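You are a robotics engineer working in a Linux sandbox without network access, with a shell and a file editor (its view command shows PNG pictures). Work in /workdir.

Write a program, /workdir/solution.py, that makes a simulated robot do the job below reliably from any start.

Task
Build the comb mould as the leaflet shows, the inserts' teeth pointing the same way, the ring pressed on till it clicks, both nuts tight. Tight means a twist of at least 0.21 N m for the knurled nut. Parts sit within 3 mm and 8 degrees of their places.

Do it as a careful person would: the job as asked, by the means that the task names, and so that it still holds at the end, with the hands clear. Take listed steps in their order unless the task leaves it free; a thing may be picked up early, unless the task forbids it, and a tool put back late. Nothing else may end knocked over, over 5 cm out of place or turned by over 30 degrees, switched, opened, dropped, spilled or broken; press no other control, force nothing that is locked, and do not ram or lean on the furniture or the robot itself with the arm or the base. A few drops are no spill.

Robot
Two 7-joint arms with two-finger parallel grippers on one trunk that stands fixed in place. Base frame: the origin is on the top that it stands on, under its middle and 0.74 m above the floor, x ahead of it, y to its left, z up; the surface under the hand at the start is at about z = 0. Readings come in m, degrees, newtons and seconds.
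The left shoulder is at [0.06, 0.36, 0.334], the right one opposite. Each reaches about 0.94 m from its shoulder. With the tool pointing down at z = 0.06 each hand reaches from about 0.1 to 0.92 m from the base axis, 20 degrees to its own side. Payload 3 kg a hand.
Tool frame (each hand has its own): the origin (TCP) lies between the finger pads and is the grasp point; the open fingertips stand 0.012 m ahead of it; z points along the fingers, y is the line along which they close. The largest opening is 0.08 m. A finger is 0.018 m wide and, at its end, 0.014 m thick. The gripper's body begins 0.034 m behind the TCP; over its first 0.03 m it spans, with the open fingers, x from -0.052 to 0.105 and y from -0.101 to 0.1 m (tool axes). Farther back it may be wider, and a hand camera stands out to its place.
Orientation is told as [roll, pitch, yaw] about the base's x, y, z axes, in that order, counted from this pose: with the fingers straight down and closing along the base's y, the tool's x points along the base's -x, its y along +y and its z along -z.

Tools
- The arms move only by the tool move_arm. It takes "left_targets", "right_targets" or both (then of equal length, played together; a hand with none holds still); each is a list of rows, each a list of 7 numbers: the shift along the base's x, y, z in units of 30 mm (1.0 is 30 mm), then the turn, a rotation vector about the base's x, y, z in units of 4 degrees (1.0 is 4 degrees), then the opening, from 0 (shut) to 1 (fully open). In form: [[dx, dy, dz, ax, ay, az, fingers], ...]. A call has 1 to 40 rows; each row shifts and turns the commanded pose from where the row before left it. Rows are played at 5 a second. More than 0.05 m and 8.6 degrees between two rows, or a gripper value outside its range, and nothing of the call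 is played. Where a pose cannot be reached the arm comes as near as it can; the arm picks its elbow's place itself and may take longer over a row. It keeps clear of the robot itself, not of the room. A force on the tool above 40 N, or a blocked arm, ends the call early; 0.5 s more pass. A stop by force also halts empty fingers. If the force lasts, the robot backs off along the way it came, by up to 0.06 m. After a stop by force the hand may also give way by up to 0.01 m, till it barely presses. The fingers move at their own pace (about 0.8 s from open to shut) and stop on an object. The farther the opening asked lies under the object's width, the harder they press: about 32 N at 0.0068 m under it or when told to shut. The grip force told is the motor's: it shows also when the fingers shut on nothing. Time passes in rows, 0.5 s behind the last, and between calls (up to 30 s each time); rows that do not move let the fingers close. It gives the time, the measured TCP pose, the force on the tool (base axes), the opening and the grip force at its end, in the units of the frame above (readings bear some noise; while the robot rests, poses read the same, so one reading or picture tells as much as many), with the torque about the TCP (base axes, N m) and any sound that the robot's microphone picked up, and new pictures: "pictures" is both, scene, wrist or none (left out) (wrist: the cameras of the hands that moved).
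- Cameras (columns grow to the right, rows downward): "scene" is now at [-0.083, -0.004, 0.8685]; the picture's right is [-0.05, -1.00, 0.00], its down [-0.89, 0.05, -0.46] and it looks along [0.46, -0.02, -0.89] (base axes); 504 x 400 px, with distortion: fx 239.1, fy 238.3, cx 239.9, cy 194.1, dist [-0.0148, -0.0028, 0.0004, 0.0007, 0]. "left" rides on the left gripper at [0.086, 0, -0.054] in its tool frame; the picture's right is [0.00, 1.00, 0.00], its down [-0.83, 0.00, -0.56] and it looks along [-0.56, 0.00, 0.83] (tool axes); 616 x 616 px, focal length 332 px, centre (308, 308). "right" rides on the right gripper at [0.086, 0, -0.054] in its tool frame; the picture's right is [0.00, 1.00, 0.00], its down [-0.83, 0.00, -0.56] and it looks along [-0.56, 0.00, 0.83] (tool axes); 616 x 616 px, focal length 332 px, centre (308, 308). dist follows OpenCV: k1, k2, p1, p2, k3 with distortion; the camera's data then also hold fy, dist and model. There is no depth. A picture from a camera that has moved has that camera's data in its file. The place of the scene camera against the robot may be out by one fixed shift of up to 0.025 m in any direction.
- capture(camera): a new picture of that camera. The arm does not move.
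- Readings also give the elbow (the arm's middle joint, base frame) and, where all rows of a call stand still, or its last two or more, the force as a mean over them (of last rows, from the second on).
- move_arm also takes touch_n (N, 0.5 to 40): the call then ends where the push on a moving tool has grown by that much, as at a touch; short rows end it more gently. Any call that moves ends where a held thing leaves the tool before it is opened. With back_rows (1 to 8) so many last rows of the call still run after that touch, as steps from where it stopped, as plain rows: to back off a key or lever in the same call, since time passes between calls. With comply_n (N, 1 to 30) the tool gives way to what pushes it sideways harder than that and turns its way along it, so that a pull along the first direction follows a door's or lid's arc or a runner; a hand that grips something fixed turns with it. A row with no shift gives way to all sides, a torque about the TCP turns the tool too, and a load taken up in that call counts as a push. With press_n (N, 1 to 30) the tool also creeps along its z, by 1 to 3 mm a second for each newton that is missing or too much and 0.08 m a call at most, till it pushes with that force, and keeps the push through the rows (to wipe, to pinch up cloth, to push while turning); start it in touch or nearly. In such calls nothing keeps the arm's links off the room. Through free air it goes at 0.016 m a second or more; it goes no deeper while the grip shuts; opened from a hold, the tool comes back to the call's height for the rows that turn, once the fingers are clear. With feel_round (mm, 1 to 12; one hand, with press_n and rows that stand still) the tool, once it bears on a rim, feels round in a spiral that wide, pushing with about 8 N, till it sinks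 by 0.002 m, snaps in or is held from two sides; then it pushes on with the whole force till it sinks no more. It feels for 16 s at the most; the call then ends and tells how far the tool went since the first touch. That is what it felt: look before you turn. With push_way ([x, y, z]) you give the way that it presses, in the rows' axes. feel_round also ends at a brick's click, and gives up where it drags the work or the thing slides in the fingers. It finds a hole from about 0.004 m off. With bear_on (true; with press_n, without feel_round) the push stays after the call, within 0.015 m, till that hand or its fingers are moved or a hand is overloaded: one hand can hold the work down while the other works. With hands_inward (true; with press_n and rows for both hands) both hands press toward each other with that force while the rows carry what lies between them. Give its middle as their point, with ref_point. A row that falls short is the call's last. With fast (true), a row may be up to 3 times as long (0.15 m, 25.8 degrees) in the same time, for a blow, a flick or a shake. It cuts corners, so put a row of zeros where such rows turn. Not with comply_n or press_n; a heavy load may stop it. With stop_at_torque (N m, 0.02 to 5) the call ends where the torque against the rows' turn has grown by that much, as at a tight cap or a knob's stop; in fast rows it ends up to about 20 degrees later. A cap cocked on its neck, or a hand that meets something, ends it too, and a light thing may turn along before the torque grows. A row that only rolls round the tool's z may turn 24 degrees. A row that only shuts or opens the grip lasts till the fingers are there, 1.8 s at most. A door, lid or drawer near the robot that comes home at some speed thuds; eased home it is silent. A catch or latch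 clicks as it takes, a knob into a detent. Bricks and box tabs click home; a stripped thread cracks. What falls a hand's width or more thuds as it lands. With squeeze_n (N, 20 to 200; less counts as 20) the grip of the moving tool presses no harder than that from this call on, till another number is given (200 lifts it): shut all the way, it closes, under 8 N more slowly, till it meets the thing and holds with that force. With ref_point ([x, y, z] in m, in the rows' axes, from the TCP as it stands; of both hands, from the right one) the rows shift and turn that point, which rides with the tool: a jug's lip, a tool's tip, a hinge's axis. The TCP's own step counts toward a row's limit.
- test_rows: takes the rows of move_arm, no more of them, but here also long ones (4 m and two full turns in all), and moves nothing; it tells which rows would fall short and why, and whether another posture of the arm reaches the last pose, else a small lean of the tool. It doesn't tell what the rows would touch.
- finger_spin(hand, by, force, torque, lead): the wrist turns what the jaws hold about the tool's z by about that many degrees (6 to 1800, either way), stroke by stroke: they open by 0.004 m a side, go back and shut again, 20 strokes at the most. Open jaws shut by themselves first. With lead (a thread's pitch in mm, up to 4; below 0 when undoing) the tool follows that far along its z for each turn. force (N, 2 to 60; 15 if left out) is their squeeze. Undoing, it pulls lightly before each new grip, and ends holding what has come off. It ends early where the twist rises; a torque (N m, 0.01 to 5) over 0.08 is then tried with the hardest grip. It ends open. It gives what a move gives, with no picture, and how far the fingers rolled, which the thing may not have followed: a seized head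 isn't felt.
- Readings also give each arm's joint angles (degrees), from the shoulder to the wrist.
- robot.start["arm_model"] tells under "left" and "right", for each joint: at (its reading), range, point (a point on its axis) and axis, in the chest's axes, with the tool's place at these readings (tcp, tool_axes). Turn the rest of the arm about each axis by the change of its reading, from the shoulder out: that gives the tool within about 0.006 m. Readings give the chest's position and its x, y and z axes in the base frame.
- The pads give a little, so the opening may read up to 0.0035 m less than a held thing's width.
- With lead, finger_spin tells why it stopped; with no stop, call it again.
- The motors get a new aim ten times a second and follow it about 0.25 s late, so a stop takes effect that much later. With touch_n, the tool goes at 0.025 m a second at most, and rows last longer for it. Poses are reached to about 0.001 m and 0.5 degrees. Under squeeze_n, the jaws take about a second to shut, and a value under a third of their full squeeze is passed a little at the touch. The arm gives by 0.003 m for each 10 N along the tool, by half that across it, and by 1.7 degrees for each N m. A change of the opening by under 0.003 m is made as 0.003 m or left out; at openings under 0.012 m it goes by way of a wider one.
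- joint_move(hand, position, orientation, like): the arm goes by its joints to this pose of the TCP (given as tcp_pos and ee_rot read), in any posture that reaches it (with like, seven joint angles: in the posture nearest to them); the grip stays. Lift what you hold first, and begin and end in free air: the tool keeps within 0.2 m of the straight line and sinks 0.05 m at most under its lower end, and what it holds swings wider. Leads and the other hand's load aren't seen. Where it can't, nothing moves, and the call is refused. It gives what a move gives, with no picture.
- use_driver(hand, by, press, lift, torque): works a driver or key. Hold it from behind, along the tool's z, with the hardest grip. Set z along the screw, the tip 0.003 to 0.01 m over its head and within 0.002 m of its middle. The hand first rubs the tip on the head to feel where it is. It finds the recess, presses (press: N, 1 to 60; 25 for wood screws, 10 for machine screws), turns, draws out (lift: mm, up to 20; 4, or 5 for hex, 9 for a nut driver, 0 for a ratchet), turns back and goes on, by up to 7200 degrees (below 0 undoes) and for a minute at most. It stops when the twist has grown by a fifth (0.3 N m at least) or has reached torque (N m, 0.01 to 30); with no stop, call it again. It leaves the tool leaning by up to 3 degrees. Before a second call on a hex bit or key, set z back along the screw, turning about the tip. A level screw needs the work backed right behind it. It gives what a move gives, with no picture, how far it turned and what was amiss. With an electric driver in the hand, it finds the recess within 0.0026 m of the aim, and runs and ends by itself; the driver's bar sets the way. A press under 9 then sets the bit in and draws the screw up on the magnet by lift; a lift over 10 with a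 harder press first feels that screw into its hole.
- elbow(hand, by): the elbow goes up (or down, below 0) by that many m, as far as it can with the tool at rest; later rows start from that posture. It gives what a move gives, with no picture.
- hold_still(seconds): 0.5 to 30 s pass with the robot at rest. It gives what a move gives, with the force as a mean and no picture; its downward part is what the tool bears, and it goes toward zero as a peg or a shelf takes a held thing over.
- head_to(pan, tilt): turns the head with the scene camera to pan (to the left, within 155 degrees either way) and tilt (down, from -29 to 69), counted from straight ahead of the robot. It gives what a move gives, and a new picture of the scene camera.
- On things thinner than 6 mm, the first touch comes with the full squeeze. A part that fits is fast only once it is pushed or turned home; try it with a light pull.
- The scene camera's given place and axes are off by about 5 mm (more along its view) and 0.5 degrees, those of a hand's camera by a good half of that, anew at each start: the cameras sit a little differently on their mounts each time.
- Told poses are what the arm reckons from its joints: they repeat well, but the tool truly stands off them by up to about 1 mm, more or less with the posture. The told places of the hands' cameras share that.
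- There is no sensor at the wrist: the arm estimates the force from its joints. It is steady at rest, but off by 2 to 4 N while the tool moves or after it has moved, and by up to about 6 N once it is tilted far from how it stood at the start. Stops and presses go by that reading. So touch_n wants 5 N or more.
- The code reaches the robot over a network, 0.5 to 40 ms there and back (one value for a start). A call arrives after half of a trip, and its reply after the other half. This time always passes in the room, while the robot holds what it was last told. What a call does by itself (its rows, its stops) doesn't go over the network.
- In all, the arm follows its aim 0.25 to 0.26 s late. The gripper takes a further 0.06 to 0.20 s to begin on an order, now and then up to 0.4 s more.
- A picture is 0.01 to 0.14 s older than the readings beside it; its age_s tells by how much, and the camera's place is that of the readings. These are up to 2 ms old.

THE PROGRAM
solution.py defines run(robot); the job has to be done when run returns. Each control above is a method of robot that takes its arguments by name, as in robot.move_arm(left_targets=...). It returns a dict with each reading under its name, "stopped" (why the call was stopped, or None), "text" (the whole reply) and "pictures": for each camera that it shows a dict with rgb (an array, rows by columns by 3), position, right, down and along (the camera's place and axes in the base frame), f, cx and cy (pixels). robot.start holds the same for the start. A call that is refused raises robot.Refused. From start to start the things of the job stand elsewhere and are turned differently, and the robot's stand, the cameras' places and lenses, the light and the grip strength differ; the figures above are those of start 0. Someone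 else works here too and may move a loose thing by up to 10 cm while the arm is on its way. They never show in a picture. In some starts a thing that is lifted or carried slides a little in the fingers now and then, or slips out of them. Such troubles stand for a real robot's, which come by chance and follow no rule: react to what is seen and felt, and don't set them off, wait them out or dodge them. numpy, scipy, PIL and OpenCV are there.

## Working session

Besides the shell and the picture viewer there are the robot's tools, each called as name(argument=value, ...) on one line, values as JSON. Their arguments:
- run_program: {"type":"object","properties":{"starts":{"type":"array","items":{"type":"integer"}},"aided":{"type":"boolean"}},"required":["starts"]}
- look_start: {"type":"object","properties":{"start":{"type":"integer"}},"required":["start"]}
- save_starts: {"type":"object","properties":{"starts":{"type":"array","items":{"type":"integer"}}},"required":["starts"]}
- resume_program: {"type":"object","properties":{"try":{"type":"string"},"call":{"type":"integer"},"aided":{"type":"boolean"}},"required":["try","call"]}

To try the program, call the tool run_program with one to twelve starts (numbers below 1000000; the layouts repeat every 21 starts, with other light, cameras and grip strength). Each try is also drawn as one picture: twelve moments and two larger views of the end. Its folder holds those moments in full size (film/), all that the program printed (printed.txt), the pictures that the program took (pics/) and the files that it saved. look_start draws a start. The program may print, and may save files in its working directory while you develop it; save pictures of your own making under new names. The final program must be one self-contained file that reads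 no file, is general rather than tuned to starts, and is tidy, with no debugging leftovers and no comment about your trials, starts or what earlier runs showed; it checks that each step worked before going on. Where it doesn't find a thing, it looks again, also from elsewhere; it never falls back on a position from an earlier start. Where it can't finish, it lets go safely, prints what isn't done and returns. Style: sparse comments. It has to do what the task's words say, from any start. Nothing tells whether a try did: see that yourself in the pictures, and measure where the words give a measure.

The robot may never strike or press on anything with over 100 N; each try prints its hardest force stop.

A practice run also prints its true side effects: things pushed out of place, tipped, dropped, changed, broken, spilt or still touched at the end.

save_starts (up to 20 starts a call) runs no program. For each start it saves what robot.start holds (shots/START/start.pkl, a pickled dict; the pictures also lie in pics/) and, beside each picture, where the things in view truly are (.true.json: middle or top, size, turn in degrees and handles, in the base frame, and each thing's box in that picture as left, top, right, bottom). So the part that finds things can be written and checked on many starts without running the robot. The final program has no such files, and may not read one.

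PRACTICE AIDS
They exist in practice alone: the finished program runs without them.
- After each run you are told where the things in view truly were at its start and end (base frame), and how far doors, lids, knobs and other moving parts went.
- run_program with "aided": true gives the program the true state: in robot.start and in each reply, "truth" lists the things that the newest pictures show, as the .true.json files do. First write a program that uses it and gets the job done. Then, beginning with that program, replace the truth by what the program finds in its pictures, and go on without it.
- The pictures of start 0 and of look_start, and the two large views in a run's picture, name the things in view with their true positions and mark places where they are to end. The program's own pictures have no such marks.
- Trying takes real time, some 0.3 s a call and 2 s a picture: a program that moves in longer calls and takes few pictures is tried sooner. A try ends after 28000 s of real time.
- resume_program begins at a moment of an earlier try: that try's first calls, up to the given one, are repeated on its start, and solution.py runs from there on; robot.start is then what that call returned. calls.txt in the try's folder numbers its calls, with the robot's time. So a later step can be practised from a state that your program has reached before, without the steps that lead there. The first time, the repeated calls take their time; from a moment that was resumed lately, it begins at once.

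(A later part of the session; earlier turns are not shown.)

```bash
cd /workdir && cat src/a_geom.py src/b_shapes.py
```

```text
"""Builds the comb mould: finds the parts with the cameras and stacks them in the leaflet's order."""
import copy
import heapq
import itertools
from collections import namedtuple

import cv2
import numpy as np
from scipy import fft, ndimage
from scipy.linalg import block_diag
from scipy.spatial.transform import Rotation

MM = 1e-3
HANDS = ("left", "right")
UPRIGHT = np.eye(4)
DOWN = np.diag([-1.0, 1.0, -1.0, 1.0])


# ---------------------------------------------------------------- geometry

def shift(x=0.0, y=0.0, z=0.0):
    T = np.eye(4)
    T[:3, 3] = x, y, z
    return T


def turn(x=0.0, y=0.0, z=0.0):
    T = np.eye(4)
    T[:3, :3] = Rotation.from_rotvec([x, y, z], degrees=True).as_matrix()
    return T


def planar(x, y, yaw=0.0, z=0.0):
    return shift(x, y, z) @ turn(z=yaw)


def up(pose, height, footing=UPRIGHT):
    return shift(*height * footing[:3, 2]) @ pose


def nudge(v):
    """The pose change for three shifts (m) and a rotation vector (rad)."""
    return shift(*v[:3]) @ turn(*np.degrees(v[3:6]))


def inv(T):
    return np.linalg.inv(T)


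def apply(T, points):
    return points @ np.swapaxes(T[..., :3, :3], -1, -2) + T[..., None, :3, 3]


def yaw_of(T):
    return np.degrees(np.arctan2(T[1, 0], T[0, 0]))


def tilt_of(T):
    return np.degrees(np.arccos(np.clip(T[2, 2], -1, 1)))


def rotvec_of(T):
    return Rotation.from_matrix(T[..., :3, :3]).as_rotvec()


def flat(T, z=0.0):
    return planar(T[0, 3], T[1, 3], yaw_of(T), z)


def spun(poses, period, step=30):
    """The poses, each turned in all the ways that leave a part of that period looking the same."""
    return np.array([pose @ turn(z=yaw) for pose in poses for yaw in np.arange(0, 360, period or step)])


def gap(A, B):
    return float(np.hypot(*(A[:2, 3] - B[:2, 3])))


def wrap(angle, period=360.0):
    return (angle + period / 2) % period - period / 2


def unit(v):
    return v / (np.linalg.norm(v, axis=-1, keepdims=True) + 1e-12)


def grid(*axes):
    return np.stack(np.meshgrid(*axes, indexing="ij"), -1).reshape(-1, len(axes))


def span(a, b, step):
    return np.linspace(a, b, int(np.ceil(np.linalg.norm(np.subtract(b, a)) / step)) + 1)


# ---------------------------------------------------------------- shapes

X, Y, Z = np.eye(3)
CORNERS = grid(*[(-1, 1)] * 3)


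def compass(count):
    angles = np.linspace(0, 2 * np.pi, count, endpoint=False)
    return np.column_stack([np.cos(angles), np.sin(angles), 0 * angles])


class Shape:
    """Edges to match in pictures and boxes that take up room; sizes are given in mm.

    An edge point's row holds its place, its tangent, the normals of the two faces that meet there,
    the radius of the rod whose side it is, and its weight. The shape can rest at its tilts,
    and from the righting tilt it falls back upright.
    """

    def __init__(self, length, width, height, period=180.0, step=1.5, tilts=(0, 90, 180), righting=56):
        self.size = np.array([length, width, height]) * MM
        self.period, self.step, self.tilts, self.righting = period, step, tilts, righting
        self.round = period == 0
        self.rows, self.boxes = np.zeros((0, 14)), np.zeros((0, 6))
        self.grooves = None

    def edge(self, points, tangents, facing=Z, beside=None, radius=0.0, weight=1.0):
        columns = (points * MM, tangents, facing, facing if beside is None else beside, [radius * MM], [weight])
        rows = [np.broadcast_to(c, (len(points), np.shape(c)[-1])) for c in columns]
        self.rows = np.vstack([self.rows, np.hstack(rows)])
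        return self

    def line(self, a, b, **how):
        return self.edge(span(a, b, self.step), unit(np.subtract(b, a)), **how)

    def frame(self, length, width, z, facing=Z, rim=False, corner=3, at=0):
        for out, reach, side in ((X, length, width), (-X, length, width), (Y, width, length), (-Y, width, length)):
            middle, half = out * reach / 2 + (at, 0, z), np.cross(Z, out) * (side / 2 - corner)
            self.line(middle - half, middle + half, facing=facing, beside=out if rim else None)
        return self

    def circle(self, diameter, z, at=((0, 0),), facing=Z, rim=False, **how):
        out = compass(max(16, int(np.pi * diameter)))
        for x, y in at:
            self.edge(out * diameter / 2 + (x, y, z), np.cross(Z, out), facing, out if rim else None, **how)
        return self

    def bore(self, diameter, high, at=((0, 0),)):
        return self.circle(diameter, high, at).circle(diameter, 0, at, -Z)

    def box(self, length, width, low, high, at=((0, 0),)):
        for x, y in at:
            box = np.array([x, y, (low + high) / 2, length / 2, width / 2, (high - low) / 2])
            self.boxes = np.vstack([self.boxes, box * MM])
        return self

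    def slab(self, length, width, height):
        self.box(length, width, 0, height).frame(length, width, height, rim=True).frame(length, width, 0, -Z, True)
        for x, y in grid((-1, 1), (-1, 1)):
            corner = np.array([x * length / 2, y * width / 2, 0])
            self.line(corner + 3 * Z, corner + (height - 3) * Z, facing=x * X, beside=y * Y)
        return self

    def rod(self, diameter, low, high, at=((0, 0),), weight=1.0):
        for (x, y), side in itertools.product(at, (-1, 1)):
            self.line((x, y, low + 1), (x, y, high - 1.5), facing=0 * Z, radius=side * diameter / 2, weight=weight)
        return self.box(diameter, diameter, low, high, at)

    def rims(self, diameter, low, high):
        return self.circle(diameter, high, rim=True).circle(diameter, low, facing=-Z, rim=True)

    def coil_end(self, diameter, wire, z, facing):
        """A ring of round wire, of which the outline shows."""
        self.circle(diameter, z, facing=facing, rim=True, radius=-facing[2] * wire / 2)
        return self.circle(diameter, z, facing=facing, radius=facing[2] * wire / 2)

    def hull(self):
        outward = CORNERS if not self.round else np.vstack([compass(24) + Z, compass(24) - Z])
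        return np.vstack([box[:3] + outward * box[3:] for box in self.boxes])

    def resting(self, rotation):
        """The stance in which the shape, turned like that, rests on a level surface."""
        points = apply(rotation, self.hull())
        middle = (points.min(0) + points.max(0)) / 2
        return shift(-middle[0], -middle[1], -points[:, 2].min()) @ rotation

    def stances(self):
        turns = [turn(y=tilt) for tilt in self.tilts]
        if 90 in self.tilts and not self.round:
            turns += [turn(x=90)] + [turn(x=-90), turn(y=-90)] * (self.period == 360)
        return [self.resting(rotation) for rotation in turns]


def pair(x, y=0):
    return (-x, -y), (x, y)


INSERT_FACE = grid(np.arange(-23.5, 24, 0.7), np.arange(-17.5, 18, 1.4), [14]) * MM


def comb_insert(side, teeth):
    """Half of the comb: the teeth point along -y and the spine is closed towards side * x."""
    s = Shape(50, 38, 14, period=360, step=1.0).slab(49.8, 38, 14)
    s.line((side * 17, 14.5, 14), (-side * 23, 14.5, 14)).line((side * 21, 7, 14), (side * 21, 11, 14))
    x, y, _ = INSERT_FACE.T / MM
    in_tooth = np.any([np.abs(x - middle) < width / 2 for middle, width in teeth], 0) & (y > -15) & (y < 6)
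    s.grooves = in_tooth | ((np.abs(y - 10.3) < 4.2) & (side * x < 21))
    return s


STUD, RETURN_PIN, EJECTOR_PIN = 66, 38, 16
SHAPES = {
    "base": Shape(190, 90, 97, step=2.0, tilts=(0,)).box(190, 90, 0, 16).frame(189.2, 89.2, 15.3, corner=5)
    .rod(7.8, 16, 97, pair(STUD)).circle(5.8, 97, pair(STUD)).circle(4, 25, pair(0, 15))
    .circle(3, 23, pair(STUD, 19) + pair(STUD, -19)).box(5, 35, 16, 23, pair(STUD) + ((0, 0),)),
    "spacer": Shape(24, 56, 32, tilts=(0, 90), righting=20).slab(24, 56, 32).bore(9.2, 32).bore(6.1, 32, pair(0, 19)),
    "ejector": Shape(100, 50, 48).slab(100, 50, 10).bore(6.8, 10, pair(0, 15)).circle(6, 39, pair(RETURN_PIN))
    .rod(7.9, 10, 39, pair(RETURN_PIN), 0.5).rod(4.8, 10, 48, pair(EJECTOR_PIN), 0.5),
    "spring": Shape(16, 16, 22, 0, tilts=(0, 90), righting=20).rod(15.5, 0, 22, weight=0.5)
    .coil_end(12.6, 3.2, 20.4, Z).coil_end(12.6, 3.2, 1.6, -Z),
    "cavity": Shape(160, 56, 16, step=2.0).slab(160, 56, 16).frame(101, 38.8, 16, corner=1).bore(8.8, 16, pair(STUD))
    .bore(9.4, 10, pair(RETURN_PIN)).bore(6.2, 10, pair(EJECTOR_PIN)),
    "brass": comb_insert(-1, [(-12.5 + 6.96 * i, 2.8) for i in range(6)]),
    "copper": comb_insert(1, [(-22.45 + 3.61 * i, 1.4) for i in range(12)]),
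    "bush": Shape(16, 16, 14, 0, tilts=(0, 90), righting=30).rod(15.9, 0, 14).rims(16, 1, 13)
    .bore(13.8, 14).bore(8.6, 14),
    "top": Shape(160, 56, 20, step=2.0).slab(160, 56, 20).bore(16.8, 20, pair(STUD)).circle(12.8, 20)
    .frame(101, 38.8, 0, -Z, corner=1),
    "sprue": Shape(22, 22, 23, 0, tilts=(0, 63, 90, 129, 180), righting=0).rod(22, 11, 19).rims(22, 11, 18)
    .rod(11, 0, 11).circle(10.5, 0, facing=-Z, rim=True).box(14, 14, 19, 23).circle(14, 22.7, rim=True)
    .circle(2.1, 21, weight=0.5),
    "ring": Shape(42, 42, 12, 0).rod(42, 0, 12).rims(41.4, 0.2, 11.7).circle(15.3, 12).circle(23, 0, facing=-Z),
    "nut": Shape(30, 30, 16, 0, righting=30).rod(29.6, 5, 16).rims(29.7, 4.8, 16).bore(8.5, 16).box(20, 20, 0, 5)
    .circle(20, 0, facing=-Z, rim=True),
    "stand": Shape(36, 36, 14, 90, tilts=(0,)).slab(36, 36, 14).circle(14, 14),
}


def leaflet_point(u, v):
    """A place on the leaflet's face in mm: u to the right of its middle, v up from its foot."""
    return np.array([u, -93 + 0.472 * v, 3 + 0.882 * v])


def leaflet_shape():
    s = Shape(420, 193, 265, period=360, step=10)
    for left, right, low, high in ((-210, 210, 0, 297), (48, 193, 11, 82)):
        corners = [leaflet_point(*c) for c in ((left, low), (right, low), (right, high), (left, high))]
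        for a, b in zip(corners, np.roll(corners, 1, 0)):
            s.line(a, b, facing=(0, -0.882, 0.472))
    for v in range(0, 297, 33):
        _, y, z = leaflet_point(0, v + 33)
        s.box(420, 93 - y, z - 29, z, [(0, (93 + y) / 2 + 2)])
    return s


def tape_shape():
    s = Shape(792, 292, 0, step=8)
    for x, less in itertools.product((-252, 252), (0, 24)):
        s.frame(288 - less, 292 - less, 0, corner=12, at=x)
    return s


def fingers_shape():
    """The edges of the open fingers that their own camera sees, in the tool frame."""
    s = Shape(18, 120, 40, period=360, step=1.0)
    ends = (((9, 49.1, -4), (9, 49.1, 9)), ((9, 54.1, -4), (9, 54.1, 9)), ((9, 41, 10.1), (9, 53, 10.1)),
            ((9, 48.6, -6), (9, 57, -19)), ((9, 56, -6), (9, 61, -13.2)), ((8, 48, -5.2), (-8, 48, -5.2)))
    for side, line in itertools.product((-1, 1), ends):
        s.line(*np.multiply(line, (1, side, 1)) - (0, 0, 0.8), facing=X)
    return s
```

```bash
cd /workdir && cat src/f_cell.py
```

```text
# ---------------------------------------------------------------- moving

PARTS = ["base", "ejector", "cavity", "brass", "copper", "top", "sprue", "ring"] + 2 * ["spacer", "spring", "bush", "nut"]
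HOVER, OVER_STUDS, FINGER_GAP, LET_GO = 0.045, 0.117, 0.012, 0.006


class Trouble(Exception):
    """Something went wrong that a fresh look and a new attempt may put right."""


class Refusal(Trouble):
    """The robot would not take a call."""


class Arm:
    """One arm: tool is its measured pose, aim the commanded one, grip its load's pose in the tool frame."""

    def __init__(self, cell, name):
        self.cell, self.name, start = cell, name, cell.robot.start
        chest = shift(*start["chest position"])
        chest[:3, :3] = np.transpose(start["chest axes"])
        self.chain = Chain(start["arm_model"][name], chest)
        self.eye, self.bias, self.fingers, self.parked = Eye(), np.eye(4), 0.08, False
        self.load = self.grasp = self.grip = None
        self.read(start)
        self.aim = self.tool
        self.mount = inv(self.tool) @ View(start["pictures"][name], self.eye).told

    def read(self, reply):
        self.tool = shift(*reply[f"{self.name}_tcp_pos"])
        self.tool[:3, :3] = Rotation.from_euler("xyz", reply[f"{self.name}_ee_rot"], degrees=True).as_matrix()
        self.tool = self.tool @ DOWN @ self.bias
        self.q = np.radians(reply[f"{self.name}_joint angles"])
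        self.opening = reply[f"{self.name}_opening"]
        self.force = np.array(reply[f"{self.name}_force"])

    def call(self, control, aim=None, **arguments):
        reply = self.cell.call(control, **arguments)
        arrived = aim is not None and not reply["stopped"] and np.abs(aim - self.tool)[:3, 3].max() < 0.008
        self.aim = aim if arrived else self.tool
        if self.load:
            thing = self.load
            thing.pose = self.tool @ self.grip
            if "left the tool" in (reply["stopped"] or "") or self.opening < self.grasp.width - 0.005:
                self.load = None
                note("SLIP at", thing.pose[:3, 3] * 1e3, "in base", (inv(self.cell.base.pose) @ thing.pose)[:3, 3] * 1e3, reply["time_s"])
                self.cell.lose(thing, "slipped out")
        return reply

    def boxes(self):
        held = [(self.grip @ shift(*b[:3]), b[3:]) for b in self.load.shape.boxes] if self.load else []
        return hand_boxes(max(self.opening, self.fingers)) + held

    def rows(self, rows, aim=None, **how):
        targets = [[*map(float, row), self.fingers / 0.08] for row in rows]
        return self.call("move_arm", aim, **{f"{self.name}_targets": targets}, **how)

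    def move(self, goal, pace=0.012, **how):
        """A straight line to the goal in rows of at most pace; tells whether it ran to its end."""
        step, swing = goal[:3, 3] - self.aim[:3, 3], np.degrees(rotvec_of(goal @ inv(self.aim)))
        count = min(int(max(np.linalg.norm(step) / pace, np.linalg.norm(swing) / 4)) + 1, 40)
        self.parked = False
        return not self.rows([np.r_[step / 0.03, swing / 4] / count] * count, goal, **how)["stopped"]

    def go(self, goal):
        if not self.move(goal):
            raise Trouble(f"the {self.name} arm was stopped")

    def rise(self, free=HOVER):
        """Goes straight up till the hand and its load are above whatever they are among."""
        if self.q[0] > self.chain.high[0] + 0.1 or self.q[0] < self.chain.low[0] - 0.1:
            self.swing(self.chain.solve(self.tool[None], self.q)[0][0])
        tips = self.tool @ shift(z=0.015)
        lowest = min(self.load.bottom(), tips[2, 3]) if self.load else tips[2, 3]
        if self.cell.over_mould(self.load.pose if self.load else tips, 0.03):
            free = max(free, OVER_STUDS)
        if lowest < free - 0.004:
            self.go(up(self.aim, free - lowest))

    def set_fingers(self, opening):
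        if opening != self.fingers:
            self.fingers = opening
            self.rows(np.zeros((3, 6)), self.aim)

    def let_go(self):
        self.load = None
        self.set_fingers(min(self.grasp.width + LET_GO, 0.08))

    def swing(self, q, splits=3):
        """Moves by the joints, in shorter swings if the robot finds no way for a long one."""
        pose = self.chain.tool(q)[0]
        angles = Rotation.from_matrix((pose @ DOWN)[:3, :3]).as_euler("xyz", degrees=True)
        self.parked = False
        try:
            reply = self.call("joint_move", pose @ self.bias, hand=self.name, position=pose[:3, 3].tolist(),
                              orientation=angles.tolist(), like=np.degrees(q).tolist())
        except Refusal:
            note("refused", splits, np.degrees(self.q), np.degrees(q))
            if not splits:
                raise
            self.swing((self.q + q) / 2, splits - 1)
            self.swing(q, splits - 1)
        else:
            if reply["stopped"]:
                raise Refusal(reply["stopped"])

    def travel(self, q):
        way = self.cell.space(self).route(self.q, q, self.boxes(), 0.015, low=bool(self.load))
        try:
            if way is None:
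                raise Refusal(f"no free way for the {self.name} arm")
            for posture in way:
                self.swing(posture)
        except Refusal:
            self.chain.shun([q, self.q] if way else q)
            raise

    def park(self):
        if self.parked:
            return
        postures = np.radians([(swing, -lean, 0, 115, 0, 65 + lean, swing)
                               for lean in (40, 55) for swing in (0, -15, 15, -30, 30)])
        postures = np.clip(postures, self.chain.low, self.chain.high)
        room = self.cell.space(self).room(postures, self.boxes())
        self.travel(postures[np.minimum(room, 0.04).argmax()])
        self.parked = True

    def look(self):
        self.call("hold_still", self.aim, seconds=0.5)
        picture = self.cell.robot.capture(camera=self.name)["pictures"][self.name]
        view = View(picture, self.eye, self.mount, self.opening)
        if self.load:
            self.load.pose = view.tool @ self.grip
            view.blind += self.load.blocks()
        return view


class Cell:
    """The robot and what it knows of the bench."""

    def __init__(self, robot):
        self.robot, self.things = robot, []
        self.tape = self.leaflet = self.base = None
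        self.arms = [Arm(self, name) for name in HANDS]
        self.surveyed, self.clicks, self.rng = False, 0, np.random.default_rng(0)

    def call(self, control, **arguments):
        try:
            reply = getattr(self.robot, control)(**arguments)
        except self.robot.Refused as refusal:
            raise Refusal(f"{control} was refused: {refusal}") from refusal
        for arm in self.arms:
            arm.read(reply)
        self.clicks += any(sound in str(reply.get("heard")) for sound in ("snap", "click"))
        return reply

    def other(self, arm):
        return self.arms[1 - self.arms.index(arm)]

    def space(self, arm, but=(), other_parked=False):
        other = self.other(arm)
        cloud = [POST, other.chain.beads(PARK if other_parked else other.q), thing_beads(self.leaflet)]
        cloud += [thing_beads(t) for t in self.things if t is not arm.load and t not in but]
        solids = [planes @ inv(self.tape.pose) for planes in WALLS] + [EASEL @ inv(self.leaflet.pose)]
        return Space(arm.chain, solids, np.vstack(cloud), 0.0 if self.surveyed else 0.11)

    def scene_pictures(self):
        yield self.robot.start["pictures"]["scene"]
        for pan, tilt in ((0, 55), (20, 55), (-20, 55)):
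            yield self.call("head_to", pan=pan, tilt=tilt)["pictures"]["scene"]

    def find_room(self, views):
        """Finds bench and leaflet with the scene camera and corrects them by the hands' views."""
        for picture in self.scene_pictures():
            scene = View(picture, Eye())
            match, self.leaflet, bench = find_leaflet(scene, find_bench(scene))
            if match > 0.4:
                break
        else:
            raise Trouble("the bench and the leaflet can't be found")
        self.tape = Thing("tape", bench, tape_shape())
        search(views, self.tape, 0.04, 2, [self.leaflet])
        self.leaflet.pose = self.tape.pose @ inv(bench) @ self.leaflet.pose
        search(views, self.leaflet, 0.03, 3)
        fit(views, [self.tape, self.leaflet], [self.leaflet])
        for arm in self.arms:
            arm.chain.fence(JAMB @ inv(self.tape.pose))

    def viewpoints(self, spots, height, sides=3):
        """For each arm, postures from which the spots are seen from several sides."""
        low, high = spots.min(0) - height, spots.max(0) + height
        places = grid(span(low[0], high[0], height / 3), span(low[1], high[1], height / 3), np.arange(0, 360, 60))
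        poses = placed(shift(z=height), places) @ DOWN
        cameras = poses @ self.arms[0].mount
        rays = (spots - cameras[:, None, :3, 3]) @ poses[:, :3, :3]
        slope = rays[..., :2] / rays[..., 2:]
        cover = (np.abs(slope[..., 0] + 0.36) < 0.44) & (np.abs(slope[..., 1]) < 0.62)
        away = cameras[:, None, :2, 3] - spots[:, :2]
        side = (np.arctan2(away[..., 1], away[..., 0]) / np.pi * 2 % 4).astype(int) % 4
        options = []
        for arm in self.arms:
            reach = np.linalg.norm(poses[:, :2, 3] - arm.chain.shoulder[:2], axis=1)
            own_side = poses[:, 1, 3] * np.sign(arm.chain.shoulder[1]) > -0.12
            ks = np.flatnonzero(cover.any(1) & own_side & (poses[:, 0, 3] > 0.16) & (reach > 0.3) & (reach < 0.8))
            q, valid = arm.chain.solve(poses[ks])
            space = self.space(arm, other_parked=True)
            options += [(k, arm, space, posture, 1 - 0.3 * reach[k]) for k, posture in zip(ks[valid], q[valid])]
        ks, ease = np.array([o[0] for o in options], int), np.array([o[4] for o in options])
        worth, index, plan = np.ones((len(spots), 4)), np.arange(len(spots)), {arm: [] for arm in self.arms}
        while len(ks):
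            gain = (cover[ks] * worth[index, side[ks]]).sum(1) * ease
            k, arm, space, posture, _ = options[gain.argmax()]
            if gain.max() < 0.3 ** (sides - 1) * min(len(spots), 30):
                break
            ease[gain.argmax()] = 0
            if space.room(posture, hand_boxes(0.08))[0] > 0.035:
                plan[arm].append(posture)
                worth[cover[k]] *= 0.3
                worth[index[cover[k]], side[k, cover[k]]] *= 0.3
        return plan

    def tour(self, spots, height, sides=3):
        views = []
        for arm, postures in self.viewpoints(spots, height, sides).items():
            if postures:
                self.other(arm).park()
                arm.set_fingers(0.0 if arm.load else 0.08)
            while postures:
                nearest = np.argmin([np.abs((q - arm.q) * (1, 1, 1, 1, 1, 1, 0.4)).max() for q in postures])
                try:
                    arm.travel(postures.pop(nearest))
                    views.append(arm.look())
                except Trouble as trouble:
                    print("a view is left out:", trouble)
        return views

    def bench_spots(self):
        spots = apply(flat(self.tape.pose), grid(span(-0.55, 0.55, 0.04), span(-0.38, 0.34, 0.04), [0.0]))
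        reach = np.min([np.linalg.norm(spots[:, :2] - arm.chain.shoulder[:2], axis=1) for arm in self.arms], 0)
        free = self.space(self.arms[0]).from_solids(spots[:, None]) > 0.01
        return spots[free & (spots[:, 0] > 0.02) & (reach > 0.11) & (reach < 0.93)]

    def obstacles(self):
        """The things that are known to stand somewhere."""
        return [t for t in self.things if not (t.lost or t.seated and self.base.lost)
                and all(t is not arm.load for arm in self.arms)] + [self.leaflet]

    def face_base(self):
        """The base looks the same from both sides; its -y, where the teeth will point, is to face the robot."""
        if self.base.pose[:2, 1] @ self.base.pose[:2, 3] < 0:
            self.base.pose = self.base.pose @ turn(z=180)

    def survey(self):
        """Looks the bench over, calibrates the hand cameras and finds the parts."""
        first = [View(self.robot.start["pictures"][arm.name], arm.eye, arm.mount) for arm in self.arms]
        for view in first:
            view.eye.sight([view])
        self.find_room(first)
        spots = self.bench_spots()
        views = first + self.tour(spots, 0.24)
        eyes = [arm.eye for arm in self.arms]
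        for eye in eyes:
            eye.sight([v for v in views if v.eye is eye])
        fit(views, [self.tape], [self.leaflet], eyes=eyes)
        search(views, self.leaflet, 0.012, 3)
        fit(views, [self.tape, self.leaflet], [self.leaflet], eyes=eyes)
        self.things = recognise(views, [*PARTS, "stand"], spots, [self.leaflet])
        for thing in self.things:
            thing.pose = flat(thing.pose)
        fit(views, self.things + [self.tape], self.obstacles(), eyes=eyes)
        for arm in self.arms:
            arm.bias = shift(*finger_offset([v for v in views if v.eye is arm.eye]))
            arm.mount, arm.tool, arm.aim = inv(arm.bias) @ arm.mount, arm.tool @ arm.bias, arm.aim @ arm.bias
        for kind in PARTS:
            if len(self.things_of(kind)) < PARTS.count(kind):
                self.things.append(Thing(kind, shift(x=-9.0)))
                self.things[-1].lost = True
        self.base = self.things_of("base")[0]
        self.base.seated = self.surveyed = True
        self.face_base()
        return True

    def over_mould(self, pose, margin=0.0):
        return self.base and (np.abs((inv(self.base.pose) @ pose)[:2, 3]) < self.base.shape.size[:2] / 2 + margin).all()

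    def things_of(self, kind):
        return [thing for thing in self.things if thing.kind == kind]

    def lose(self, thing, how):
        thing.lost, thing.staged = True, False
        raise Trouble(f"the {thing.kind} {how}")

    def block_spots(self):
        """Places on top of the plates and blocks."""
        tops = [thing.blocks()[0] for thing in self.obstacles()[:-1] if thing.upright and not thing.shape.round]
        return np.vstack([apply(T, grid(span(-x, x, 0.04), span(-y, y, 0.04), [z])) for T, (x, y, z) in tops])

    def place_base(self, pose):
        change = pose @ inv(self.base.pose)
        for thing in self.things:
            if thing.seated:
                thing.pose = change @ thing.pose

    def take_stock(self, views, spots):
        """Checks the loose things among the spots, and finds the lost ones that the views show there."""
        for thing in self.obstacles()[:-1]:
            near = best_views(views, thing, self.obstacles())
            if not thing.seated and len(near) > 1 and np.linalg.norm(spots - thing.pose[:3, 3], axis=1).min() < 0.03:
                thing.lost = confirm(near, copy.copy(thing), self.obstacles(), reaches=(3, 2, 1.5)) < 0.8 * FOUND
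        lost = [thing for thing in self.things if thing.lost]
        for found in recognise(views, [thing.kind for thing in lost], spots, self.obstacles(), fallen=True):
            thing = min((t for t in lost if t.lost and t.kind == found.kind), key=lambda t: gap(t.pose, found.pose))
            if thing is self.base:
                self.place_base(min(spun([flat(found.pose)], 180), key=lambda p: -p[:2, 0] @ thing.pose[:2, 0]))
            else:
                thing.pose, thing.stance = found.pose, found.stance
            thing.lost = False

    def look_for(self, thing, more_spots):
        """Looks for a lost thing around its last place, then farther and farther from it; tells whether it is found."""
        for arm in self.arms:
            arm.rise(0.1)
        thing.pose = up(thing.pose, -thing.bottom())
        spots = self.bench_spots()
        if not self.base.lost:
            spots = np.vstack([spots, self.block_spots(), more_spots])
        for reach, height in ((0.14, 0.2), (0.3, 0.22), (np.inf, self.rng.uniform(0.18, 0.28))):
            near = spots[np.linalg.norm(spots[:, :2] - thing.pose[:2, 3], axis=1) < reach]
            views = self.tour(near, height) if len(near) else []
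            if views:
                self.take_stock(views, near)
            if not thing.lost:
                break
        return not thing.lost
```

```bash
cd /workdir && cat src/g_plan.py src/h_work.py
```

```text
# ---------------------------------------------------------------- choosing grasps

# How high over a part's foot the fingertips take it, in mm.
TIPS = {"spacer": 17, "ejector": 4, "spring": 11, "cavity": 3, "brass": 8.5, "copper": 8.5, "bush": 3,
        "top": 4, "sprue": 13, "ring": 3, "nut": 5}
LEANS = (0, 15, -15, 25, -25, 35, -33, 45, 52)

# The tool's pose in the part's frame when shut, how far to the side of that the open hand comes down,
# and the stance in which the part is set down again.
Grasp = namedtuple("Grasp", "arm tool width side cost stance", defaults=[UPRIGHT])


def lowest(boxes, tools):
    return np.min([apply(tools @ T, CORNERS * half)[..., 2].min(-1) for T, half in boxes], 0)


def leaning(tilt):
    """The tool leaning about the line along which it closes, with its lowest corner at z = 0."""
    tool = turn(y=tilt) @ DOWN
    return up(tool, -lowest(hand_boxes(0.0)[:1], tool))


def hand_fits(thing, tools, width, stance):
    """With which of the tool poses, given in the part's frame, is the hand clear of the part and of the bench?"""
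    body = apply(inv(thing.pose), thing_beads(thing)[:, :3])
    clear = np.min([box_distance(tools @ T, half, body).min(1) for T, half in hand_boxes(width + FINGER_GAP)], 0)
    return (clear > 2 * MM) & (lowest(hand_boxes(width + LET_GO), stance @ tools) > 1.5 * MM)


def with_sides(arms, grasp):
    return [grasp._replace(arm=arm, side=side * MM, cost=grasp.cost + abs(side) / 5)
            for arm in arms for side in (0, 9, -9)]


def grasps_for(arms, thing, fetching):
    """Grasps for an upright part; for fetching they may lean and lie off its middle."""
    size, tips, grasps = thing.extent, TIPS[thing.kind] * MM, []
    yaws, tilts, offsets = (0, 180), (0,), (0, 0.12, -0.12) if thing.kind == "ejector" else (0,)
    if fetching:
        tips = np.clip(size[2] - 11 * MM, 2 * MM, tips)
        yaws, tilts, offsets = (0, 90, 180, 270), LEANS, (0, 0.12, -0.12, 0.24, -0.24)
    elif thing.kind == "spacer":
        yaws, tilts, offsets = (90, 270), (0, 28), (0, 0.24)
    if thing.spins:
        yaws, offsets = (0,), (0, 0.006 / size[0]) if fetching else (0,)
    for yaw, tilt, offset in itertools.product(yaws, tilts, offsets):
        length, width = size[:2] if yaw % 180 == 0 else size[1::-1]
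        tool = turn(z=yaw) @ shift(offset * length, 0, tips) @ leaning(tilt)
        if width < 0.06 and hand_fits(thing, tool[None], width, UPRIGHT)[0]:
            cost = abs(tilt) / (40 if tilt > 0 else 25) + abs(offset) * length / (0.003 if thing.spins else 0.03)
            grasp = Grasp(None, tool, width, 0.0, cost)
            grasps += with_sides(arms, grasp) if fetching else [grasp._replace(arm=arm) for arm in arms]
    return grasps


def pad_share(thing, tools):
    """How much of a firm hold the pads get on the part from each of the tool poses, up to 1."""
    middle, half = np.split(thing.shape.boxes[0], 2)
    if thing.shape.round:
        half = half * Z
    else:
        half = half * (np.abs(tools[0, :3, 1]) < 0.5)
    core = middle + grid(*[span(-h, h, MM) for h in half])
    x, _, z = np.moveaxis(apply(inv(tools), core), -1, 0)
    count = ((np.abs(x) < 8 * MM) & (z > -5 * MM) & (z < 11 * MM)).sum(1)
    return np.minimum(count / (9 if thing.shape.round else 120), 1)


def turning_grasps(arms, thing):
    """Grasps for a fallen part, each with a stance that is no farther from upright in which to set it down."""
    shape, now, grasps = thing.shape, tilt_of(thing.stance), []
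    for yaw, tilt in itertools.product((0,) if thing.spins else range(0, 360, 180 if shape.round else 90), LEANS):
        lying = turn(z=-yaw) @ thing.stance
        middle, half = np.split(shape.boxes[0], 2)
        (x, y, _), (length, width, _) = apply(lying, middle[None])[0], 2 * np.abs(lying[:3, :3]) @ half
        height = apply(lying, shape.hull())[:, 2].max()
        places = grid(x + span(-0.6, 0.6, max(1.5 * MM / length, 0.05)) * length, [y], span(2 * MM, height, height / 8))
        tools = np.array([inv(lying) @ shift(*place) @ leaning(tilt) for place in places])
        hold = pad_share(thing, tools)
        tools, hold = tools[hold > 0.4], hold[hold > 0.4]
        if width > 0.06 or not len(tools):
            continue
        cost = 3 * (1 - hold) + np.linalg.norm(tools[:, :3, 3] - middle, axis=1) / 0.03 + abs(tilt) / 50
        cost[~hand_fits(thing, tools, width, thing.stance)] = np.inf
        for then, axis in itertools.product({*shape.tilts, shape.righting}, (X, -X, Y, -Y)):
            stance = shape.resting(turn(*axis * (now - then)) @ lying)
            lean = tilt_of(stance @ tools[0] @ DOWN)
            if then < now + 1 and abs(tilt_of(stance) - then) < 1 and lean < max(LEANS) + 7:
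                total = np.where(hand_fits(thing, tools, width, stance), cost, np.inf)
                total += lean / 50 + (then / 8 if then in shape.tilts else 1.5)
                if total.min() < np.inf:
                    grasps += with_sides(arms, Grasp(None, tools[total.argmin()], width, 0.0, total.min(), stance))
    return grasps


def fetch_grasps(arms, thing):
    return grasps_for(arms, thing, True) if thing.upright else turning_grasps(arms, thing)


def pushes_for(arms, thing, heading):
    """Poses of the nearly shut hand just behind the part's body, for a push along the heading."""
    lying, (middle, half) = turn(z=-heading) @ thing.stance, np.split(thing.shape.boxes[0], 2)
    middle, half = apply(lying, middle[None])[0], half if thing.spins else np.abs(lying[:3, :3]) @ half
    tools, costs = [], []
    for yaw, tilt in itertools.product(range(0, 360, 30), (0, 15, -15, 25, -25, 35, 45)):
        tool = up(turn(z=yaw) @ leaning(tilt), max(4 * MM, middle[2] - half[2]))
        corners = np.vstack([apply(tool @ T, CORNERS * size) for T, size in hand_boxes(FINGER_GAP)])
        corners = corners[corners[:, 2] < middle[2] + half[2] + 5 * MM]
        front = corners[:, 0].max()
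        aside = corners[corners[:, 0] > front - MM, 1].mean()
        for offset in (0, 0.7, -0.7)[:3 if half[1] > 0.022 else 1] * int(front < 0.03):
            tools.append(inv(lying) @ shift(middle[0] - half[0] - front - 3 * MM, middle[1] + offset * half[1] - aside) @ tool)
            costs.append(abs(tilt) / 40 + (0 if yaw % 180 == 0 else 1 if yaw % 90 == 0 else 2) + 10 * abs(offset))
    fits = hand_fits(thing, np.array(tools), 0.0, thing.stance)
    return [Grasp(arm, tool, 0.0, 0.0, cost) for tool, cost in itertools.compress(zip(tools, costs), fits) for arm in arms]


def opening_for(grasp):
    return min(grasp.width + FINGER_GAP + 2 * abs(grasp.side), 0.08)


def rise_at(cell, thing, pose):
    """How far above this place the part is free to travel."""
    return OVER_STUDS - thing.bottom(pose) if cell.over_mould(pose) else HOVER


class Visits:
    """What it costs to bring a hand down to each place with each grasp: guessed first, worked out on demand.

    With most_drop the part is set down, and may be let go that far above the place; without, it is picked up.
    The hand comes along the footing's normal; the sway is how far the shoulder must be free to turn.
    """

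    def __init__(self, cell, thing, places, grasps, most_drop=None, footing=UPRIGHT, sway=0.0):
        self.picking, self.most_drop, self.grasps, self.footing = most_drop is None, most_drop or 0.0, grasps, footing
        self.rise = rise_at(cell, thing, places.reshape(-1, 4, 4)[0])
        self.spaces = {arm: cell.space(arm, but=[thing], other_parked=True) for arm in cell.arms}
        self.tools = places[..., None, :, :] @ np.array([g.tool @ shift(y=g.side * self.picking) for g in grasps])
        shape = self.tools.shape[:-2]
        self.cost, self.drop, self.q = np.full(shape, np.inf), np.full(shape, np.nan), np.zeros((*shape, 2, 7))
        for arm in {g.arm for g in grasps}:
            own = np.broadcast_to([g.arm is arm for g in grasps], shape)
            above, high = arm.chain.solve(up(self.tools[own], self.rise, footing))
            below, low = arm.chain.solve(self.tools[own], above)
            self.q[own] = q = np.stack([above, below], 1)
            play = np.minimum(q - arm.chain.low, arm.chain.high - q).min(1)
            valid = high & low & (np.abs(above - below).max(1) < 1.2) & (play[:, 0] >= sway)
            swivel = np.maximum(np.abs(below[:, 2]) - 0.06, 0)
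            cost = 1.0 + 0.03 / (np.abs(play).min(1) + 0.03) + 8 * arm.chain.shunned(above) + 12 * swivel
            self.cost[own] = np.where(valid, cost, np.inf)
        if self.picking:
            self.cost += [g.cost + 0.2 * g.arm.parked for g in grasps]

    def entry(self, index):
        """This table's entry for an index into tables that are broadcast together."""
        return tuple(k % n for k, n in zip(index[-self.cost.ndim:], self.cost.shape))

    def refine(self, k):
        """Puts the room around hand and arm into a guessed cost; tells whether that was still to do."""
        if not np.isnan(self.drop[k]):
            return False
        grasp = self.grasps[k[-1]]
        space, boxes = self.spaces[grasp.arm], hand_boxes(opening_for(grasp) if self.picking else grasp.width + LET_GO)
        heights = np.r_[span(0, self.most_drop, 0.002), span(self.most_drop, self.rise, 0.012)]
        poses = np.array([up(self.tools[k], h, self.footing) for h in heights])
        pads = boxes[:2] + hand_boxes(grasp.width)[:2] * bool(grasp.side)
        room = np.minimum(space.hand_room(poses, pads, floor=False), space.hand_room(poses, boxes[2:]))
        room = np.minimum.accumulate((room * (lowest(pads, poses) > -MM))[::-1])[::-1]
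        costs = np.where((room > 1.4 * MM) & (heights <= self.most_drop), 0.005 / np.maximum(room, MM) + heights / 0.006, np.inf)
        links = space.link_room(space.chain.frames(self.q[k])).min() if costs.min() < np.inf else 0.0
        self.cost[k] += costs.min() + 0.015 / links - 1.0 if links > 0.003 else np.inf
        self.drop[k] = heights[costs.argmin()]
        return True


def cheapest_way(*tables, extra=0.0):
    """The cost and the index of the cheapest combination of visits, or None."""
    while True:
        total = sum(table.cost for table in tables) + extra
        best = np.unravel_index(total.argmin(), total.shape)
        if total[best] == np.inf:
            return None
        if not any(table.refine(table.entry(best)) for table in tables):
            return total[best], best


def free_spots(cell, thing, count=8):
    """Places on the bench, well apart, where the part can be set down; and what speaks against each."""
    spots = cell.bench_spots()
    space = cell.space(cell.arms[0], but=[thing], other_parked=True)
    cloud = np.vstack([space.cloud, cell.arms[0].chain.pedestal])
    cloud = cloud[cloud[:, 2] < 0.12]
    room = np.min(np.linalg.norm(spots[:, None, :2] - cloud[:, :2], axis=2) - cloud[:, 3], 1)
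    room = np.minimum(room, space.from_solids(spots[:, None])) - np.linalg.norm(thing.shape.size) / 2
    inner = (np.abs(apply(inv(cell.tape.pose), spots)[:, :2]) < (0.42, 0.24)).all(1)
    way = sum(np.linalg.norm(spots - pose[:3, 3], axis=1) for pose in (thing.pose, cell.base.pose))
    awkward = np.linalg.norm(spots[:, :2] - (0.48, 0), axis=1)
    cost = np.where(inner & (room > 0.01), 0.04 / np.clip(room, 0.01, 0.08) + 2 * way + 4 * awkward, np.inf)
    chosen = []
    for k in np.argsort(cost)[:np.isfinite(cost).sum()]:
        if len(chosen) < count and all(np.linalg.norm(spots[k] - spots[j]) > 0.09 for j in chosen):
            chosen.append(k)
    return [shift(*spots[k, :2]) for k in chosen], cost[chosen]


# ---------------------------------------------------------------- the steps of the leaflet

# In mm: the seat along its host and over the bench, the way from first contact down to it, the most it may slide alone.
Step = namedtuple("Step", "kind host x z lead drop")
STEPS = [
    Step("spacer", "base", -STUD, 16, 81, 18), Step("spacer", "base", STUD, 16, 81, 18),
    Step("ejector", "base", 0, 16, 9, 4),
    Step("spring", "ejector", -RETURN_PIN, 26, 29, 20), Step("spring", "ejector", RETURN_PIN, 26, 29, 20),
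    Step("cavity", "base", 0, 48, 49, 0),
    Step("brass", "cavity", -25.2, 58, 6, 0), Step("copper", "cavity", 25.2, 58, 6, 0),
    Step("bush", "base", -STUD, 64, 33, 0), Step("bush", "base", STUD, 64, 33, 0),
    Step("top", "base", 0, 64, 33, 0),
    Step("sprue", "top", 0, 73, 11, 0),
    Step("ring", "sprue", 0, 84, 12, 0),
    Step("nut", "base", -STUD, 84, 13, 0), Step("nut", "base", STUD, 84, 13, 0),
]
DEAR = 12.0

# The part's pose as it is taken, its turn on its seat, and how far above the seat the hand lets go.
Plan = namedtuple("Plan", "cost thing pose grasp yaw drop", defaults=[None, None])


def seat_of(cell, step):
    host = cell.things_of(step.host)[0]
    place = inv(cell.base.pose) @ host.pose
    yaw = 0.0 if host.spins else wrap(yaw_of(place), 180)
    return cell.base.pose @ planar(*place[:2, 3], yaw) @ shift(step.x * MM, 0, step.z * MM)


def like_poses(thing, pose):
    return spun([pose], 0, 15) if thing.spins else pose[None]


def seat_visits(cell, thing, step, grasps):
    seats = spun([seat_of(cell, step)], thing.shape.period, 15)
    return seats, Visits(cell, thing, seats, grasps, step.drop * MM, sway=0.2 * (step.kind == "nut"))


def direct_plan(cell, thing, step, held=None):
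    """How to bring the part to its seat with one grasp: any good one, or the one it is held with."""
    if not thing.upright:
        return None
    grasps, poses = [held] if held else grasps_for(cell.arms, thing, False), like_poses(thing, thing.pose)
    seats, put = seat_visits(cell, thing, step, grasps)
    picks = [] if held else [Visits(cell, thing, poses[:, None], grasps, footing=thing.footing)]
    way = cheapest_way(put, *picks, extra=np.zeros((1, 1, 1)))
    if way is None:
        return None
    cost, (p, s, g) = way
    return Plan(cost, thing, poses[p], grasps[g], yaw_of(inv(seats[0]) @ seats[s]), put.drop[s, g])


def fetch_plan(cell, thing):
    """How to get hold of the part at all, to set it down somewhere handier."""
    grasps, poses = fetch_grasps(cell.arms, thing), like_poses(thing, thing.pose)
    way = cheapest_way(Visits(cell, thing, poses, grasps, footing=thing.footing)) if grasps else None
    return way and Plan(way[0], thing, poses[way[1][0]], grasps[way[1][1]])


def resting_place(cell, thing, held):
    """Where to set the held part down so that the next grasp brings it to its seat, or nearer to upright."""
    spots, costs = free_spots(cell, thing)
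    places = spun(spots, 0)[:, None] @ held.stance
    extra = np.repeat(costs, len(places) // len(spots))[:, None, None]
    put, rested = Visits(cell, thing, places, [held], 0.0), Thing(thing.kind, held.stance, stance=held.stance)
    grasps = grasps_for(cell.arms, rested, False) if rested.upright else []
    if tilt_of(held.stance) > thing.shape.righting + 1:
        grasps = turning_grasps(cell.arms, rested)
    grasps = sorted((g for g in grasps if not g.side), key=lambda g: g.cost)[:16]
    onward = [Visits(cell, thing, places, grasps)] if grasps else []
    if rested.upright:
        step = [step for step in STEPS if step.kind == thing.kind][sum(t.seated for t in cell.things_of(thing.kind))]
        onward.append(seat_visits(cell, thing, step, grasps)[1])
    way = cheapest_way(put, *onward, extra=extra) or cheapest_way(put, extra=extra)
    if way is None:
        raise Trouble(f"no free place for the {thing.kind}")
    return places[way[1][0], 0]


def shove_plan(cell, thing):
    """A push that brings a part which no grasp can reach to where one can: the hand's pose and the part's way."""
    start, footing, options = thing.pose, thing.footing, []
    space = cell.space(cell.arms[0], but=[thing], other_parked=True)
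    body = [(shift(*b[:3]), b[3:]) for b in thing.shape.boxes]
    for heading, length in itertools.product(range(0, 360, 30 if thing.spins else 90), (0.02, 0.035, 0.07, 0.13)):
        way = flat(footing @ turn(z=heading))[:3, 0] * length
        poses = np.array([shift(*part) @ start for part in span(0 * way, way, 0.009)])
        end = shift(*way) @ flat(footing) @ thing.stance
        room = space.hand_room(np.array([*poses, end]), body, floor=False)
        if room[-1] < 0.003 or room.min() < min(room[0] - 0.004, 0.003):
            continue
        pushes, stations = pushes_for(cell.arms, thing, heading), poses[[*range(0, len(poses) - 1, 5), -1]]
        found = cheapest_way(*(Visits(cell, thing, pose, pushes, footing=footing) for pose in stations))
        thing.pose = end
        fetch = found and fetch_plan(cell, thing)
        thing.pose = start
        if fetch:
            options.append((found[0] + fetch.cost + 10 * length, (pushes[found[1][0]], way)))
    return min(options, key=lambda option: option[0])[1] if options else None


def clearing_plan(cell, thing):
    """How to take away the nearest loose part that may be in the way of the hands."""
    others = [t for t in cell.obstacles() if t.kind in PARTS and not (t.seated or t.staged or t is thing)]
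    body = [(shift(*b[:3]), b[3:]) for b in thing.shape.boxes]
    apart = {t: min(box_distance((thing.pose @ T)[None], half, thing_beads(t)[:, :3]).min() for T, half in body) for t in others}
    return next(filter(None, (fetch_plan(cell, t) for t in sorted(others, key=apart.get) if apart[t] < 0.13)), None)
```

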